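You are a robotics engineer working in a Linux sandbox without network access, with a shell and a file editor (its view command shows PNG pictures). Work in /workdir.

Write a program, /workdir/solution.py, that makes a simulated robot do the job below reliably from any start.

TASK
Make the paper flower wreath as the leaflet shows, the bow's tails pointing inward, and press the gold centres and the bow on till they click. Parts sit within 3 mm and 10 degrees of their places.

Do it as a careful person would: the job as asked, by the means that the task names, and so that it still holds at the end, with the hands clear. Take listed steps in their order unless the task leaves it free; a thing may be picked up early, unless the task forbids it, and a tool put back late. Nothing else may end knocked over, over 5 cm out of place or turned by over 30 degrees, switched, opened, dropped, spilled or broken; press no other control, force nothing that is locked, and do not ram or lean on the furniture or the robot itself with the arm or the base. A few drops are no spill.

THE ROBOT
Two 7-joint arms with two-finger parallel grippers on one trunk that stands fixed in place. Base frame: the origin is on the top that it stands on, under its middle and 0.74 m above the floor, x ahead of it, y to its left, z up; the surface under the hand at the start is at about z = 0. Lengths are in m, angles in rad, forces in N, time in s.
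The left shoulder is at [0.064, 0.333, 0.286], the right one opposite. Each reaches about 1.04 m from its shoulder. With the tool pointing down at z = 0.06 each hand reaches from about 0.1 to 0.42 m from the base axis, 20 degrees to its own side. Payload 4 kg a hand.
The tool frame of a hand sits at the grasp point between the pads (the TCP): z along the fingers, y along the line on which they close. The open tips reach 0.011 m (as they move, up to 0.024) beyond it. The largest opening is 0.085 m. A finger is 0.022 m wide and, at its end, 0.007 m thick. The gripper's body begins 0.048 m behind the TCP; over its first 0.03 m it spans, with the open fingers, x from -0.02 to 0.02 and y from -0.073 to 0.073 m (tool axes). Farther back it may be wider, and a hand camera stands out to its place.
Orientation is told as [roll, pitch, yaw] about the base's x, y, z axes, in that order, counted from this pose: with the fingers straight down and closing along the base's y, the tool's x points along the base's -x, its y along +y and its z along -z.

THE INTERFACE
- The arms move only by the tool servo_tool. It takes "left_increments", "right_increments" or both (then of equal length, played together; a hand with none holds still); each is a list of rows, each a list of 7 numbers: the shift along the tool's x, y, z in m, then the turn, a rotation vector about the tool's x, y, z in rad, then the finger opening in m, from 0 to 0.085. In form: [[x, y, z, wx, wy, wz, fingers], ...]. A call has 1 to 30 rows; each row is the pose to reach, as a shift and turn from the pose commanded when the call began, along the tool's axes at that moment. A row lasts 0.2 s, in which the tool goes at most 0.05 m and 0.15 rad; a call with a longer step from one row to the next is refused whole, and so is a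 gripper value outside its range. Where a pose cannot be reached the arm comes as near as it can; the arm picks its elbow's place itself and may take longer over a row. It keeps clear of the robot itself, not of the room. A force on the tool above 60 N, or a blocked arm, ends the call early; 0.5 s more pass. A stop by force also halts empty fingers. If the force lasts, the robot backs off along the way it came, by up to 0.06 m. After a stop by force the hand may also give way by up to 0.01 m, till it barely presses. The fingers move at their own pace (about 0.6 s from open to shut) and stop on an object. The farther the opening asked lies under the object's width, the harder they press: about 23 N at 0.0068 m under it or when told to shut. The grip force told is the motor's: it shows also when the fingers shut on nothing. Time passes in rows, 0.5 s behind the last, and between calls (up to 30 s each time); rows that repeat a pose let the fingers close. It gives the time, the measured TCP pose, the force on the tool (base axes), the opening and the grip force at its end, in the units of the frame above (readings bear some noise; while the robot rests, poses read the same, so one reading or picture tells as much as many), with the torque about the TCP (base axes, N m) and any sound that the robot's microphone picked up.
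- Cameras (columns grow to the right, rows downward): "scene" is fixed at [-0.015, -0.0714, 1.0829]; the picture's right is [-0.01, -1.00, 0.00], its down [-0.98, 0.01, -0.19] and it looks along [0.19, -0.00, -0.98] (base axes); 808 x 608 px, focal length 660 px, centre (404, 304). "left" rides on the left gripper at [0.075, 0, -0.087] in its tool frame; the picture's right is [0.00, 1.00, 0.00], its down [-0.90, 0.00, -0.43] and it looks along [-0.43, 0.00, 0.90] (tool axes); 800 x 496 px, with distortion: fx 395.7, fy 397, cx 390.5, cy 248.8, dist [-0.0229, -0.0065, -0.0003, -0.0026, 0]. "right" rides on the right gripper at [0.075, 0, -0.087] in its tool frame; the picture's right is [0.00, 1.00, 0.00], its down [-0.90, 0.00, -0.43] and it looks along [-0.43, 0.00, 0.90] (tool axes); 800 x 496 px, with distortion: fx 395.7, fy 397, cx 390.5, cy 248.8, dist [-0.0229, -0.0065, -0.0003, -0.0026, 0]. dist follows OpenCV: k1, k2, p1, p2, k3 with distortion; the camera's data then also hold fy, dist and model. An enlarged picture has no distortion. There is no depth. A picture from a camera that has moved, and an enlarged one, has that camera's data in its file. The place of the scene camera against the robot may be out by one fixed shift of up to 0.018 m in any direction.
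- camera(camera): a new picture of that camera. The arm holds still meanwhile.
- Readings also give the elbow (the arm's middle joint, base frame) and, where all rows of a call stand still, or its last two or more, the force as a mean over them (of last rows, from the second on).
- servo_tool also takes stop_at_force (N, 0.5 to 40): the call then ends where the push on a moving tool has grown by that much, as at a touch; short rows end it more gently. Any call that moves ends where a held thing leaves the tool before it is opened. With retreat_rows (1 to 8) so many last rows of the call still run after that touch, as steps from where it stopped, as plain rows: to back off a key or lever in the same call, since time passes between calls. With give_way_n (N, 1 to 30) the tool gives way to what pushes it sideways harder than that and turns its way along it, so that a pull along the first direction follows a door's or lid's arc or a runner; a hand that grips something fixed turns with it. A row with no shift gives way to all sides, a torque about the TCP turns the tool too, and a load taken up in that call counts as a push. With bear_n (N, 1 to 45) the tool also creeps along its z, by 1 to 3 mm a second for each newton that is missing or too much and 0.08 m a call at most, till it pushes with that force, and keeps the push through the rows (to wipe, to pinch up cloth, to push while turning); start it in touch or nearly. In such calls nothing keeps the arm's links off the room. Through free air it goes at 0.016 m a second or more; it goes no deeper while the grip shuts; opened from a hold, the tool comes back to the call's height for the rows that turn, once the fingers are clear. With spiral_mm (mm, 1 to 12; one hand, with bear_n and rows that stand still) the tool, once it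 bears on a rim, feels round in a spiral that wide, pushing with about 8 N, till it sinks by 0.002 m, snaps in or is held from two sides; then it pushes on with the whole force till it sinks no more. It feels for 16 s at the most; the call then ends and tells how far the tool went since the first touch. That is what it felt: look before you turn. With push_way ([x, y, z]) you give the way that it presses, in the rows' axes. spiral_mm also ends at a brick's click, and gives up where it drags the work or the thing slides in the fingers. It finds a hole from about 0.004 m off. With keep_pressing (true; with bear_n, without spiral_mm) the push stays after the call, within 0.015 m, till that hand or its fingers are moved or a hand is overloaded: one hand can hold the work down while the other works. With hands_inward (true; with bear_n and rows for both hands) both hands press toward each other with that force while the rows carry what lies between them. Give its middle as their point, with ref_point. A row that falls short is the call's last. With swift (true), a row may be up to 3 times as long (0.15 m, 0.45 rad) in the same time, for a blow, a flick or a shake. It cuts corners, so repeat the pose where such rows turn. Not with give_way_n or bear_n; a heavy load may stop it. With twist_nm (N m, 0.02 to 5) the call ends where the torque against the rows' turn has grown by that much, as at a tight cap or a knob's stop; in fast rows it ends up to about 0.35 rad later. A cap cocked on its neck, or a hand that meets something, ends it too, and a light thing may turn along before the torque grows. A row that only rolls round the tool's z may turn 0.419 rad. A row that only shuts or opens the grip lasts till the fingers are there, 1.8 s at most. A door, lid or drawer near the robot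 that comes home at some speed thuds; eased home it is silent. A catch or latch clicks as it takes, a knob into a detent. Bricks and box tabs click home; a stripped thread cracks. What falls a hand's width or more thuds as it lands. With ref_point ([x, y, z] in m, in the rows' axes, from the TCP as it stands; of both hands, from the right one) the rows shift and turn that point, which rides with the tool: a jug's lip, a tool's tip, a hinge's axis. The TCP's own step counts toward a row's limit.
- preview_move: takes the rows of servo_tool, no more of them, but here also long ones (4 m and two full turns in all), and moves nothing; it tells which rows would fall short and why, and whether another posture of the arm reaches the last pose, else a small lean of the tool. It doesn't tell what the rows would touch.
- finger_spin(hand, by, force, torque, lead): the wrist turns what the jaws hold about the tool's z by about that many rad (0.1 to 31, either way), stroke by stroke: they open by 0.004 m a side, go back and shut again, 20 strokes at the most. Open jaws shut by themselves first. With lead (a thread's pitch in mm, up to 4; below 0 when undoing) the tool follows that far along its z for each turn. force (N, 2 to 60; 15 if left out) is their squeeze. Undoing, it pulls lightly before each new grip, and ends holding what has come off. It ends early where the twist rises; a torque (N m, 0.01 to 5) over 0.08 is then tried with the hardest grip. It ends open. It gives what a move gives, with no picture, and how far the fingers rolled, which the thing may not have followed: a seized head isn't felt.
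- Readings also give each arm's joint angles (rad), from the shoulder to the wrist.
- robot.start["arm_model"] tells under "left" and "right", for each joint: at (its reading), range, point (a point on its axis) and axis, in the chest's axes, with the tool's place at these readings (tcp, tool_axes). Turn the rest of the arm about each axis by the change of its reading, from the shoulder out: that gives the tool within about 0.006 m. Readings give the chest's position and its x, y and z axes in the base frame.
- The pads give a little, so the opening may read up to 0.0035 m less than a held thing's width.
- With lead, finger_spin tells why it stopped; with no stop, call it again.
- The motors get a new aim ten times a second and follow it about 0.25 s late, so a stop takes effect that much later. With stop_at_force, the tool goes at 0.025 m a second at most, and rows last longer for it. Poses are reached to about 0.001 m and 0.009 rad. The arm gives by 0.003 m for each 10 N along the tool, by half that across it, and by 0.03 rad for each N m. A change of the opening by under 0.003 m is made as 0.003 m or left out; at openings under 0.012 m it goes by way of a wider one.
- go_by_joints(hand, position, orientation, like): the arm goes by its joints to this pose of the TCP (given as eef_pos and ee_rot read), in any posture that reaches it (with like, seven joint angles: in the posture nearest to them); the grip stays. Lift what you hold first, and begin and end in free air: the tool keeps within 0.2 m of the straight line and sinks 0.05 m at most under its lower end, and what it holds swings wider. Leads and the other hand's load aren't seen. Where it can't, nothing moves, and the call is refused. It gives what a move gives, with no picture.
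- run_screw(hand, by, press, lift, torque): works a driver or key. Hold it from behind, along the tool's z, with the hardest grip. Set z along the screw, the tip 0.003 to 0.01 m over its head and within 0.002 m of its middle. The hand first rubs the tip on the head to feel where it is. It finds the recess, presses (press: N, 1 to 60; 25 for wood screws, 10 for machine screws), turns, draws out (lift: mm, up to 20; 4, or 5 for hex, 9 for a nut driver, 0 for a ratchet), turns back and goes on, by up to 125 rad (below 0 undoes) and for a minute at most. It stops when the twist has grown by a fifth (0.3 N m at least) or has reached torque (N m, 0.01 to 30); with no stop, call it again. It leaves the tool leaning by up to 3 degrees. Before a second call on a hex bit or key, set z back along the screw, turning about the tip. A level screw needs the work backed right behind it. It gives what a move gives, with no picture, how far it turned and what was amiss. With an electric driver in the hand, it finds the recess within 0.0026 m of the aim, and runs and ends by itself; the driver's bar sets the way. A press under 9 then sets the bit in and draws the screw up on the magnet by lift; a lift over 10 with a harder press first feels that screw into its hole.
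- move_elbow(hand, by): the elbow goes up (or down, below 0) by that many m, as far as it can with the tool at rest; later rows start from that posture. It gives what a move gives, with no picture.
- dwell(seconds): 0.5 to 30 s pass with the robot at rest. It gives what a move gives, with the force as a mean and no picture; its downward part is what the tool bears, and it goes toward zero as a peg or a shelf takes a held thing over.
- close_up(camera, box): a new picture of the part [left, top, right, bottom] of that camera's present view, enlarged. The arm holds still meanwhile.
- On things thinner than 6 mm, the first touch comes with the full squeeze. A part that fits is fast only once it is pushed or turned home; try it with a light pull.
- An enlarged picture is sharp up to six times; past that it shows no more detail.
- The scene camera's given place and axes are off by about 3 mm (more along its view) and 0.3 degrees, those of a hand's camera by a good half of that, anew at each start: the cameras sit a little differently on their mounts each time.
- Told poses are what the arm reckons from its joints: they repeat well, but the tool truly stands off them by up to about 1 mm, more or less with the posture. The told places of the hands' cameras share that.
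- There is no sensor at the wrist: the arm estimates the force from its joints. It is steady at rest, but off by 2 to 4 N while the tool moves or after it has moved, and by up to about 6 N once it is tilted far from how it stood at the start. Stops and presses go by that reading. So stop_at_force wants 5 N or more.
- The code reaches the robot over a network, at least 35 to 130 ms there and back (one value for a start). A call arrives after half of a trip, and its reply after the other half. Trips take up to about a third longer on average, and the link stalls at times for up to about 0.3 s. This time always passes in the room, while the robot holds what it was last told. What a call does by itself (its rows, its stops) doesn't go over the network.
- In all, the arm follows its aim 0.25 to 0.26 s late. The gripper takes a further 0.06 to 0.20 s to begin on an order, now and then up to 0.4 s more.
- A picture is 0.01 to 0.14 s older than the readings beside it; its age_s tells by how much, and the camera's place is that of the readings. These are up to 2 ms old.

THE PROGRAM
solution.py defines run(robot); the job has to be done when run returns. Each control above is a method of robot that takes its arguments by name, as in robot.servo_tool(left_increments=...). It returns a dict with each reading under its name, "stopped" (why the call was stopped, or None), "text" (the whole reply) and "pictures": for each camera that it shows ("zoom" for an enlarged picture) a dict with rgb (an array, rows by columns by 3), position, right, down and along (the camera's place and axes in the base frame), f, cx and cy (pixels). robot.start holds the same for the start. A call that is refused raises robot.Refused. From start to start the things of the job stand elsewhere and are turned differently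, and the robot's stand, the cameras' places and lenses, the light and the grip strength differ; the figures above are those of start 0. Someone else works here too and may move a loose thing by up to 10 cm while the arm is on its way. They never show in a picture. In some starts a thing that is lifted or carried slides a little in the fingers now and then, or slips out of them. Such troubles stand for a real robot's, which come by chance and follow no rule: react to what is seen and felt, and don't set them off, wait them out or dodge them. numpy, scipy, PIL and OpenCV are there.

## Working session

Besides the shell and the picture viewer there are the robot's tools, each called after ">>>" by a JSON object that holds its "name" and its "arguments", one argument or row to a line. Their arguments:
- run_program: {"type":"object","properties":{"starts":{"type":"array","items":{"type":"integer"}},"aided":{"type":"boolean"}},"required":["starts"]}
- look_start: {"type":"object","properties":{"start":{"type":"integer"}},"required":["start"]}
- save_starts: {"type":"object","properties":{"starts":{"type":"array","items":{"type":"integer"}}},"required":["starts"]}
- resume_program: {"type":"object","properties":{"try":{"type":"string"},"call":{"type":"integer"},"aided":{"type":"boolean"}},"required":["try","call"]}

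Start 0 reads:
time_s: 0.0
left_eef_pos: [0.4529, -0.079, 0.3084]
left_ee_rot: [0.0, 0.0, 0.002]
left_contact_force: [0.0, 0.0, 0.0]
left_ft_torque: [0.0, 0.0, 0.0]
left_grip_width: 0.0852
left_grasp_force: 0.0
left_joint angles: [0.881, 0.644, 0.173, 0.942, -0.103, 1.562, 2.4]
left_elbow: [0.226, 0.1379, 0.6221]
right_eef_pos: [0.456, -0.5987, 0.2502]
right_ee_rot: [-0.001, 0.0, 0.002]
right_contact_force: [0.0, 0.0, 0.0]
right_ft_torque: [0.0, 0.0, 0.0]
right_grip_width: 0.0852
right_grasp_force: 0.1
right_joint angles: [-0.337, 0.459, 0.403, 1.478, -0.183, 1.241, -2.379]
right_elbow: [0.2358, -0.3979, 0.6619]
chest position: [0.0002, 0.0001, 0.2857]
chest axes: [[1.0, 0.0004, 0.0], [-0.0004, 1.0, 0.0], [0.0, 0.0, 1.0]]
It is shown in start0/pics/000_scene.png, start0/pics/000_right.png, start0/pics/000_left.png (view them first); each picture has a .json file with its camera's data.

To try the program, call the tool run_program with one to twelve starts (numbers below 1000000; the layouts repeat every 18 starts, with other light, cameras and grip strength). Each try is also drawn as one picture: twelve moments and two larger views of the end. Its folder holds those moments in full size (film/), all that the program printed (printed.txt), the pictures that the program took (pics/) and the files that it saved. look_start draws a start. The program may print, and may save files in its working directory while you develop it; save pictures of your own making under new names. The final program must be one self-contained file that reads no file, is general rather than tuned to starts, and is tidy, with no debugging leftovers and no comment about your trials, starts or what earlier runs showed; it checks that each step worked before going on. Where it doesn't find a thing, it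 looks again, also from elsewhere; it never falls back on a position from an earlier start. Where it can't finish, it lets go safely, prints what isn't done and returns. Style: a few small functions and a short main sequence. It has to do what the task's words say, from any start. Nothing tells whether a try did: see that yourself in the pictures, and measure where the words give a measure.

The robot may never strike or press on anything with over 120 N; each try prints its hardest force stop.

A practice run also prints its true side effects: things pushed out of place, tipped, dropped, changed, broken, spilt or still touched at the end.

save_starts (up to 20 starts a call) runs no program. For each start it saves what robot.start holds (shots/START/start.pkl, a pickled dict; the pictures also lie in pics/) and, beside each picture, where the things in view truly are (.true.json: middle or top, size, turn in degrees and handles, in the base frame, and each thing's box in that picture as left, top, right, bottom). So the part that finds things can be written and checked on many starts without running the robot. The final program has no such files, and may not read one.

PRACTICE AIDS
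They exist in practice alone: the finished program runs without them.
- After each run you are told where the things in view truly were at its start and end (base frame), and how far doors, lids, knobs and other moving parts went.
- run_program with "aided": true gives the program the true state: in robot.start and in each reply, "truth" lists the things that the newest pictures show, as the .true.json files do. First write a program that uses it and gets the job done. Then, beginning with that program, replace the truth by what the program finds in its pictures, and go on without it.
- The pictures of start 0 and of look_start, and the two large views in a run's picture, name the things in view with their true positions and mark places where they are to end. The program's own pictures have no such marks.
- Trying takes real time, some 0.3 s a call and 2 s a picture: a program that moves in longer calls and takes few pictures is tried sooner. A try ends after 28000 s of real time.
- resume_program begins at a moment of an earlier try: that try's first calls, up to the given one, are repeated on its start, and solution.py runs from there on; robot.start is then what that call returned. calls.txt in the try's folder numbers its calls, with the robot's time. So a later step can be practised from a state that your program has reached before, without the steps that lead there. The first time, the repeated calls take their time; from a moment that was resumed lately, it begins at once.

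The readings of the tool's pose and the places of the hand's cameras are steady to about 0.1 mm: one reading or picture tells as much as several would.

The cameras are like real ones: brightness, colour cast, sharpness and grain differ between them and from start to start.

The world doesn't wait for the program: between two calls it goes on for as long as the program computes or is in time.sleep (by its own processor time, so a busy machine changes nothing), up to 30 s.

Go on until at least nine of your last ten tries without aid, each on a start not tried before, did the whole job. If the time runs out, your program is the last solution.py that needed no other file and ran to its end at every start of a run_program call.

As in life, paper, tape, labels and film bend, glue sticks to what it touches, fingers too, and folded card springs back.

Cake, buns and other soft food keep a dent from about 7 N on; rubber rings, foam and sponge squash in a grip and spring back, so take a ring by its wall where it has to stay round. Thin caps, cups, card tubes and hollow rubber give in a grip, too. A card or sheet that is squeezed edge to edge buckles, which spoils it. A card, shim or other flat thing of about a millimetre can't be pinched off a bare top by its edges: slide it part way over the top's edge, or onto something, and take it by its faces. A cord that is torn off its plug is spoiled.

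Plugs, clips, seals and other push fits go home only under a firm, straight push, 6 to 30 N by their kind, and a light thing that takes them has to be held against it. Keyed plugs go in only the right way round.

```bash
cd /workdir; ls -laR . | head -50; cat start0/pics/*.json; nproc; free -g; python3 -c "import cv2, scipy, numpy; print(cv2.__version__, scipy.__version__, numpy.__version__)"
```

```text
.:
total 16
drwxr-xr-x  4 agent agent 4096 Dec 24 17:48 .
drwxr-xr-x 22 root  root  4096 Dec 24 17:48 ..
drwxr-xr-x  2 agent agent 4096 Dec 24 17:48 pics
drwxr-xr-x  3 agent agent 4096 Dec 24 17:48 start0

./pics:
total 8
drwxr-xr-x 2 agent agent 4096 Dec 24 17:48 .
drwxr-xr-x 4 agent agent 4096 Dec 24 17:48 ..

./start0:
total 12
drwxr-xr-x 3 agent agent 4096 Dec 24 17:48 .
drwxr-xr-x 4 agent agent 4096 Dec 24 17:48 ..
drwxr-xr-x 2 agent agent 4096 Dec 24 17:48 pics

./start0/pics:
total 1480
drwxr-xr-x 2 agent agent   4096 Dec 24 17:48 .
drwxr-xr-x 3 agent agent   4096 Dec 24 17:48 ..
-rw-r--r-- 1 agent agent    277 Jan  1  1970 000_left.json
-rw-r--r-- 1 agent agent 458409 Jan  1  1970 000_left.png
-rw-r--r-- 1 agent agent    279 Jan  1  1970 000_right.json
-rw-r--r-- 1 agent agent 426833 Jan  1  1970 000_right.png
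-rw-r--r-- 1 agent agent    200 Jan  1  1970 000_scene.json
-rw-r--r-- 1 agent agent 604781 Jan  1  1970 000_scene.png
{"position": [0.378, -0.0795, 0.3949], "right": [-0.0008, 1.0, -0.0003], "down": [0.9021, 0.0008, 0.4315], "along": [0.4315, 0.0001, -0.9021], "f": 395.7, "cx": 390.5, "cy": 248.8, "fy": 397.0, "dist": [-0.0229, -0.0065, -0.0003, -0.0026, 0], "model": "radial", "age_s": 0.139}{"position": [0.3813, -0.5985, 0.3372], "right": [-0.0018, 1.0, -0.0026], "down": [0.9021, 0.0027, 0.4315], "along": [0.4315, -0.0016, -0.9021], "f": 395.7, "cx": 390.5, "cy": 248.8, "fy": 397.0, "dist": [-0.0229, -0.0065, -0.0003, -0.0026, 0], "model": "radial", "age_s": 0.136}{"position": [-0.015, -0.0714, 1.0829], "right": [-0.0135, -0.9999, 0.0], "down": [-0.9807, 0.0132, -0.1948], "along": [0.1948, -0.0026, -0.9808], "f": 659.5, "cx": 404.0, "cy": 304.0, "age_s": 0.127}2
               total        used        free      shared  buff/cache   available
Mem:               3           0           3           0           0           3
Swap:              0           0           0
4.12.0 1.16.1 2.3.5
```

View /workdir/start0/pics/000_scene.png

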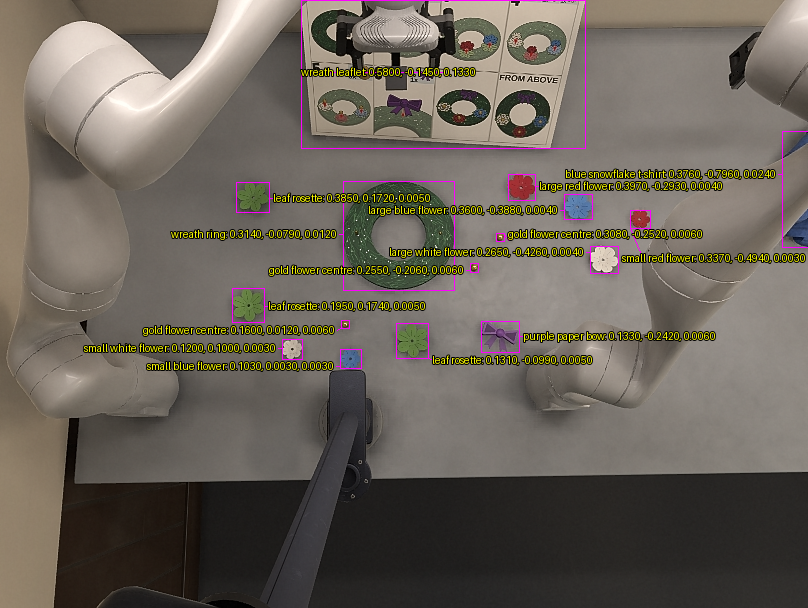

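View /workdir/start0/pics/000_right.png

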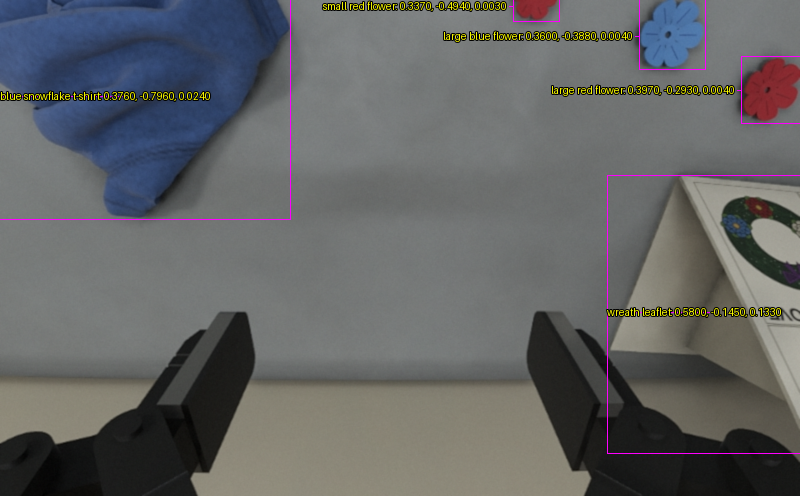

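View /workdir/start0/pics/000_left.png

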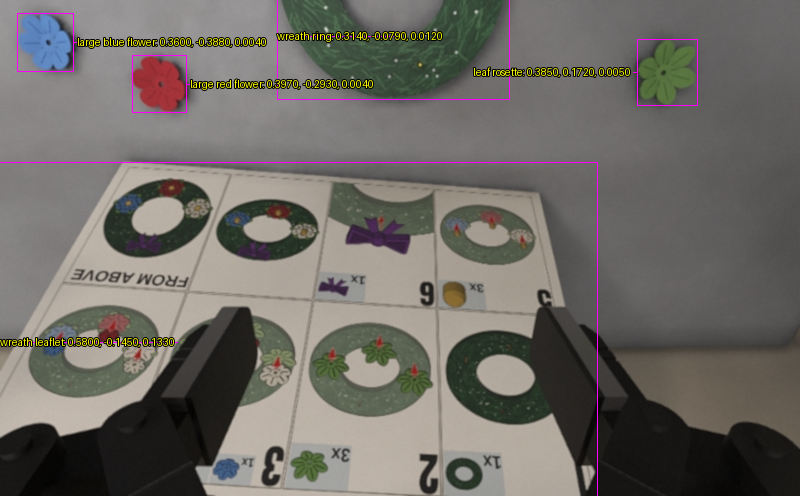

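>>> {"name": "save_starts", "arguments": {
  "starts": [0,1,2,3,4,5,6,7,8,9,10,11,12,13,14,15,16,17]
}}

```text
shots/0: start.pkl, pics/000_scene.true.json, pics/000_right.true.json, pics/000_left.true.json
shots/1: start.pkl, pics/000_scene.true.json, pics/000_right.true.json, pics/000_left.true.json
shots/2: start.pkl, pics/000_scene.true.json, pics/000_right.true.json, pics/000_left.true.json
shots/3: start.pkl, pics/000_scene.true.json, pics/000_right.true.json, pics/000_left.true.json
shots/4: start.pkl, pics/000_scene.true.json, pics/000_right.true.json, pics/000_left.true.json
shots/5: start.pkl, pics/000_scene.true.json, pics/000_right.true.json, pics/000_left.true.json
shots/6: start.pkl, pics/000_scene.true.json, pics/000_right.true.json, pics/000_left.true.json
shots/7: start.pkl, pics/000_scene.true.json, pics/000_right.true.json, pics/000_left.true.json
shots/8: start.pkl, pics/000_scene.true.json, pics/000_right.true.json, pics/000_left.true.json
shots/9: start.pkl, pics/000_scene.true.json, pics/000_right.true.json, pics/000_left.true.json
shots/10: start.pkl, pics/000_scene.true.json, pics/000_right.true.json, pics/000_left.true.json
shots/11: start.pkl, pics/000_scene.true.json, pics/000_right.true.json, pics/000_left.true.json
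shots/12: start.pkl, pics/000_scene.true.json, pics/000_right.true.json, pics/000_left.true.json
shots/13: start.pkl, pics/000_scene.true.json, pics/000_right.true.json, pics/000_left.true.json
shots/14: start.pkl, pics/000_scene.true.json, pics/000_right.true.json, pics/000_left.true.json
shots/15: start.pkl, pics/000_scene.true.json, pics/000_right.true.json, pics/000_left.true.json
shots/16: start.pkl, pics/000_scene.true.json, pics/000_right.true.json, pics/000_left.true.json
shots/17: start.pkl, pics/000_scene.true.json, pics/000_right.true.json, pics/000_left.true.json
```

```bash
cd /workdir; ls -R shots/0; cat shots/0/pics/000_scene.true.json; python3 -c "
import pickle
s=pickle.load(open('shots/0/start.pkl','rb'))
for k,v in s.items():
    if k=='pictures':
        for c,p in v.items(): print(c,{a:(b if a!='rgb' else b.shape) for a,b in p.items()})
    else: print(k,repr(v))
"
```

```text
shots/0:
pics
start.pkl

shots/0/pics:
000_left.json
000_left.png
000_left.true.json
000_right.json
000_right.png
000_right.true.json
000_scene.json
000_scene.png
000_scene.true.json
{"time_s": 0.0, "things": [{"name": "wreath ring", "centre": [0.314, -0.079, 0.012], "size": [0.19, 0.19, 0.024], "yaw": 179.0, "tilt": 0, "foot_top_z": [0.0, 0.025], "box": [343, 181, 454, 290]}, {"name": "leaf rosette", "centre": [0.195, 0.174, 0.005], "size": [0.057, 0.051, 0.009], "yaw": 9.0, "tilt": 0, "foot_top_z": [0.0, 0.009], "box": [232, 288, 264, 322]}, {"name": "large white flower", "centre": [0.265, -0.426, 0.004], "size": [0.048, 0.045, 0.008], "yaw": 17.0, "tilt": 0, "foot_top_z": [0.0, 0.008], "box": [590, 246, 618, 273]}, {"name": "small white flower", "centre": [0.12, 0.1, 0.003], "size": [0.033, 0.031, 0.006], "yaw": 106.0, "tilt": 0, "foot_top_z": [0.0, 0.006], "box": [282, 339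, 302, 359]}, {"name": "leaf rosette", "centre": [0.131, -0.099, 0.005], "size": [0.057, 0.051, 0.009], "yaw": 125.0, "tilt": 0, "foot_top_z": [0.0, 0.009], "box": [396, 323, 428, 358]}, {"name": "large red flower", "centre": [0.397, -0.293, 0.004], "size": [0.048, 0.045, 0.008], "yaw": -167.0, "tilt": 0, "foot_top_z": [0.0, 0.008], "box": [508, 174, 535, 200]}, {"name": "small red flower", "centre": [0.337, -0.494, 0.003], "size": [0.033, 0.031, 0.006], "yaw": -157.0, "tilt": 0, "foot_top_z": [0.0, 0.006], "box": [630, 210, 650, 228]}, {"name": "leaf rosette", "centre": [0.385, 0.172, 0.005], "size": [0.057, 0.051, 0.009], "yaw": 138.0, "tilt": 0, "foot_top_z": [0.0, 0.009], "box": [236, 182, 269, 212]}, {"name": "large blue flower", "centre": [0.36, -0.388, 0.004], "size": [0.048, 0.045, 0.008], "yaw": 150.0, "tilt": 0, "foot_top_z": [0.0, 0.008], "box": [564, 194, 592, 219]}, {"name": "small blue flower", "centre": [0.103, 0.003, 0.003], "size": [0.033, 0.031, 0.006], "yaw": -93.0, "tilt": 0, "foot_top_z": [0.0, 0.006], "box": [340, 349, 361, 368]}, {"name": "gold flower centre", "centre": [0.255, -0.206, 0.006], "size": [0.012, 0.012, 0.013], "yaw": 89.0, "tilt": 0, "foot_top_z": [0.0, 0.013], "box": [470, 263, 478, 272]}, {"name": "gold flower centre", "centre": [0.16, 0.012, 0.006], "size": [0.012, 0.012, 0.013], "yaw": 146.0, "tilt": 0, "foot_top_z": [0.0, 0.013], "box": [341, 320, 349, 328]}, {"name": "gold flower centre", "centre": [0.308, -0.252, 0.006], "size": [0.012, 0.012, 0.013], "yaw": 145.0, "tilt": 0, "foot_top_z": [0.0, 0.013], "box": [496, 233, 504, 241]}, {"name": "purple paper bow", "centre": [0.133, -0.242, 0.006], "size": [0.058, 0.042, 0.012], "yaw": -108.0, "tilt": 0, "foot_top_z": [0.0, 0.013], "box": [481, 321, 519, 352]}, {"name": "wreath leaflet",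 "centre": [0.58, -0.145, 0.133], "size": [0.42, 0.193, 0.265], "yaw": -94.0, "tilt": 0, "foot_top_z": [0.0, 0.265], "box": [301, 0, 585, 148]}, {"name": "blue snowflake t-shirt", "centre": [0.376, -0.796, 0.024], "corners": [[0.282, -0.819, 0.011], [0.362, -0.891, 0.04], [0.507, -0.821, 0.004], [0.359, -0.674, 0.002]], "top_z": 0.07, "own_corners": [[0.353, -0.781, 0.002], [0.298, -0.754, 0.003], [0.314, -0.738, 0.004], [0.444, -0.819, 0.001]], "lies_open": 0.26, "neck": [0.342, -0.681, 0.002], "box": [782, 131, 808, 247]}]}stopped None
text 'time_s: 0.0\nleft_eef_pos: [0.4529, -0.079, 0.3084]\nleft_ee_rot: [0.0, 0.0, 0.002]\nleft_contact_force: [0.0, 0.0, 0.0]\nleft_ft_torque: [0.0, 0.0, 0.0]\nleft_grip_width: 0.0852\nleft_grasp_force: 0.0\nleft_joint angles: [0.881, 0.644, 0.173, 0.942, -0.103, 1.562, 2.4]\nleft_elbow: [0.226, 0.1379, 0.6221]\nright_eef_pos: [0.456, -0.5987, 0.2502]\nright_ee_rot: [-0.001, 0.0, 0.002]\nright_contact_force: [0.0, 0.0, 0.0]\nright_ft_torque: [0.0, 0.0, 0.0]\nright_grip_width: 0.0852\nright_grasp_force: 0.1\nright_joint angles: [-0.337, 0.459, 0.403, 1.478, -0.183, 1.241, -2.379]\nright_elbow: [0.2358, -0.3979, 0.6619]\nchest position: [0.0002, 0.0001, 0.2857]\nchest axes: [[1.0, 0.0004, 0.0], [-0.0004, 1.0, 0.0], [0.0, 0.0, 1.0]]'
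time_s 0.0
left_eef_pos [0.4529, -0.079, 0.3084]
left_ee_rot [0.0, 0.0, 0.002]
left_contact_force [0.0, 0.0, 0.0]
left_ft_torque [0.0, 0.0, 0.0]
left_grip_width 0.0852
left_grasp_force 0.0
left_joint angles [0.881, 0.644, 0.173, 0.942, -0.103, 1.562, 2.4]
left_elbow [0.226, 0.1379, 0.6221]
right_eef_pos [0.456, -0.5987, 0.2502]
right_ee_rot [-0.001, 0.0, 0.002]
right_contact_force [0.0, 0.0, 0.0]
right_ft_torque [0.0, 0.0, 0.0]
right_grip_width 0.0852
right_grasp_force 0.1
right_joint angles [-0.337, 0.459, 0.403, 1.478, -0.183, 1.241, -2.379]
right_elbow [0.2358, -0.3979, 0.6619]
chest position [0.0002, 0.0001, 0.2857]
chest axes [[1.0, 0.0004, 0.0], [-0.0004, 1.0, 0.0], [0.0, 0.0, 1.0]]
scene {'position': array([-0.015 , -0.0714,  1.0829]), 'right': array([-0.0135, -0.9999,  0.    ]), 'down': array([-0.9807,  0.0132, -0.1948]), 'along': array([ 0.1948, -0.0026, -0.9808]), 'f': 659.5, 'cx': 404.0, 'cy': 304.0, 'age_s': 0.127, 'rgb': (608, 808, 3)}
right {'position': array([ 0.3813, -0.5985,  0.3372]), 'right': array([-0.0018,  1.    , -0.0026]), 'down': array([0.9021, 0.0027, 0.4315]), 'along': array([ 0.4315, -0.0016, -0.9021]), 'f': 395.7, 'cx': 390.5, 'cy': 248.8, 'fy': 397.0, 'dist': array([-0.0229, -0.0065, -0.0003, -0.0026,  0.    ]), 'model': 'radial', 'age_s': 0.136, 'rgb': (496, 800, 3)}
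left {'position': array([ 0.378 , -0.0795,  0.3949]), 'right': array([-8.e-04,  1.e+00, -3.e-04]), 'down': array([9.021e-01, 8.000e-04, 4.315e-01]), 'along': array([ 4.315e-01,  1.000e-04, -9.021e-01]), 'f': 395.7, 'cx': 390.5, 'cy': 248.8, 'fy': 397.0, 'dist': array([-0.0229, -0.0065, -0.0003, -0.0026,  0.    ]), 'model': 'radial', 'age_s': 0.139, 'rgb': (496, 800, 3)}
arm_model {'left': {'at': [0.88122, 0.64438, 0.17331, 0.94318, -0.1035, 1.56137, 2.39983], 'range': [[-3.05433, 3.05433], [-2.19911, 2.19911], [-3.05433, 3.05433], [0.03491, 2.53073], [-3.05433, 3.05433], [-2.04204, 2.04204], [-3.05433, 3.05433]], 'point': [[0.06, 0.33, -0.1283], [0.0641, 0.3334, 0.0], [0.1495, 0.24, 0.1682], [0.2256, 0.1378, 0.3357], [0.375, -0.0076, 0.3331], [0.4531, -0.0793, 0.3321], [0.453, -0.0794, 0.1646]], 'axis': [[0.0, 0.0, -1.0], [0.7715, 0.6362, 0.0], [0.3822, -0.4635, 0.7994], [0.6723, 0.733, 0.1036], [0.7376, -0.6752, -0.0096], [0.6752, 0.7376, 0.0002], [0.0001, 0.0002, -1.0]], 'slides': [False, False, False, False, False, False, False], 'tcp': [0.453, -0.0793, 0.0226], 'tool_axes': [[-1.0, -0.0005, -0.0001], [-0.0005, 1.0, 0.0002], [0.0001, 0.0002, -1.0]]}, 'right': {'at': [-0.33632, 0.45867, 0.40335, 1.47777, -0.18343, 1.24093, -2.37871], 'range': [[-3.05433, 3.05433], [-2.19911, 2.19911], [-3.05433, 3.05433], [0.03491, 2.53073], [-3.05433, 3.05433], [-2.04204, 2.04204], [-3.05433, 3.05433]], 'point': [[0.06, -0.33, -0.1283], [0.0582, -0.3351, 0.0], [0.1441, -0.3718, 0.1887], [0.236, -0.3978, 0.3762], [0.3829, -0.5292, 0.3079], [0.4555, -0.5983, 0.2738], [0.4557, -0.5985, 0.1063]], 'axis': [[0.0, 0.0, 1.0], [0.33, 0.944, 0.0], [-0.418, 0.1461, -0.8966], [0.6357, 0.7521, -0.1738], [-0.685, 0.6534, 0.3222], [0.69, 0.7238, -0.0012], [-0.0005, 0.0021, 1.0]], 'slides': [False, False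, False, False, False, False, False], 'tcp': [0.4558, -0.5988, -0.0357], 'tool_axes': [[-1.0, -0.0015, -0.0005], [-0.0015, 1.0, -0.0021], [0.0005, -0.0021, -1.0]]}}
```

```bash
cd /workdir; mkdir -p v; python3 -c "
import cv2,numpy as np
for g in range(3):
    ims=[cv2.imread(f'shots/{i}/pics/000_scene.png')[:480] for i in range(g*6,g*6+6)]
    cv2.imwrite(f'v/scenes{g}.png',np.vstack([np.hstack(ims[i:i+2]) for i in (0,2,4)]))
"
```

```text
(no output)
```

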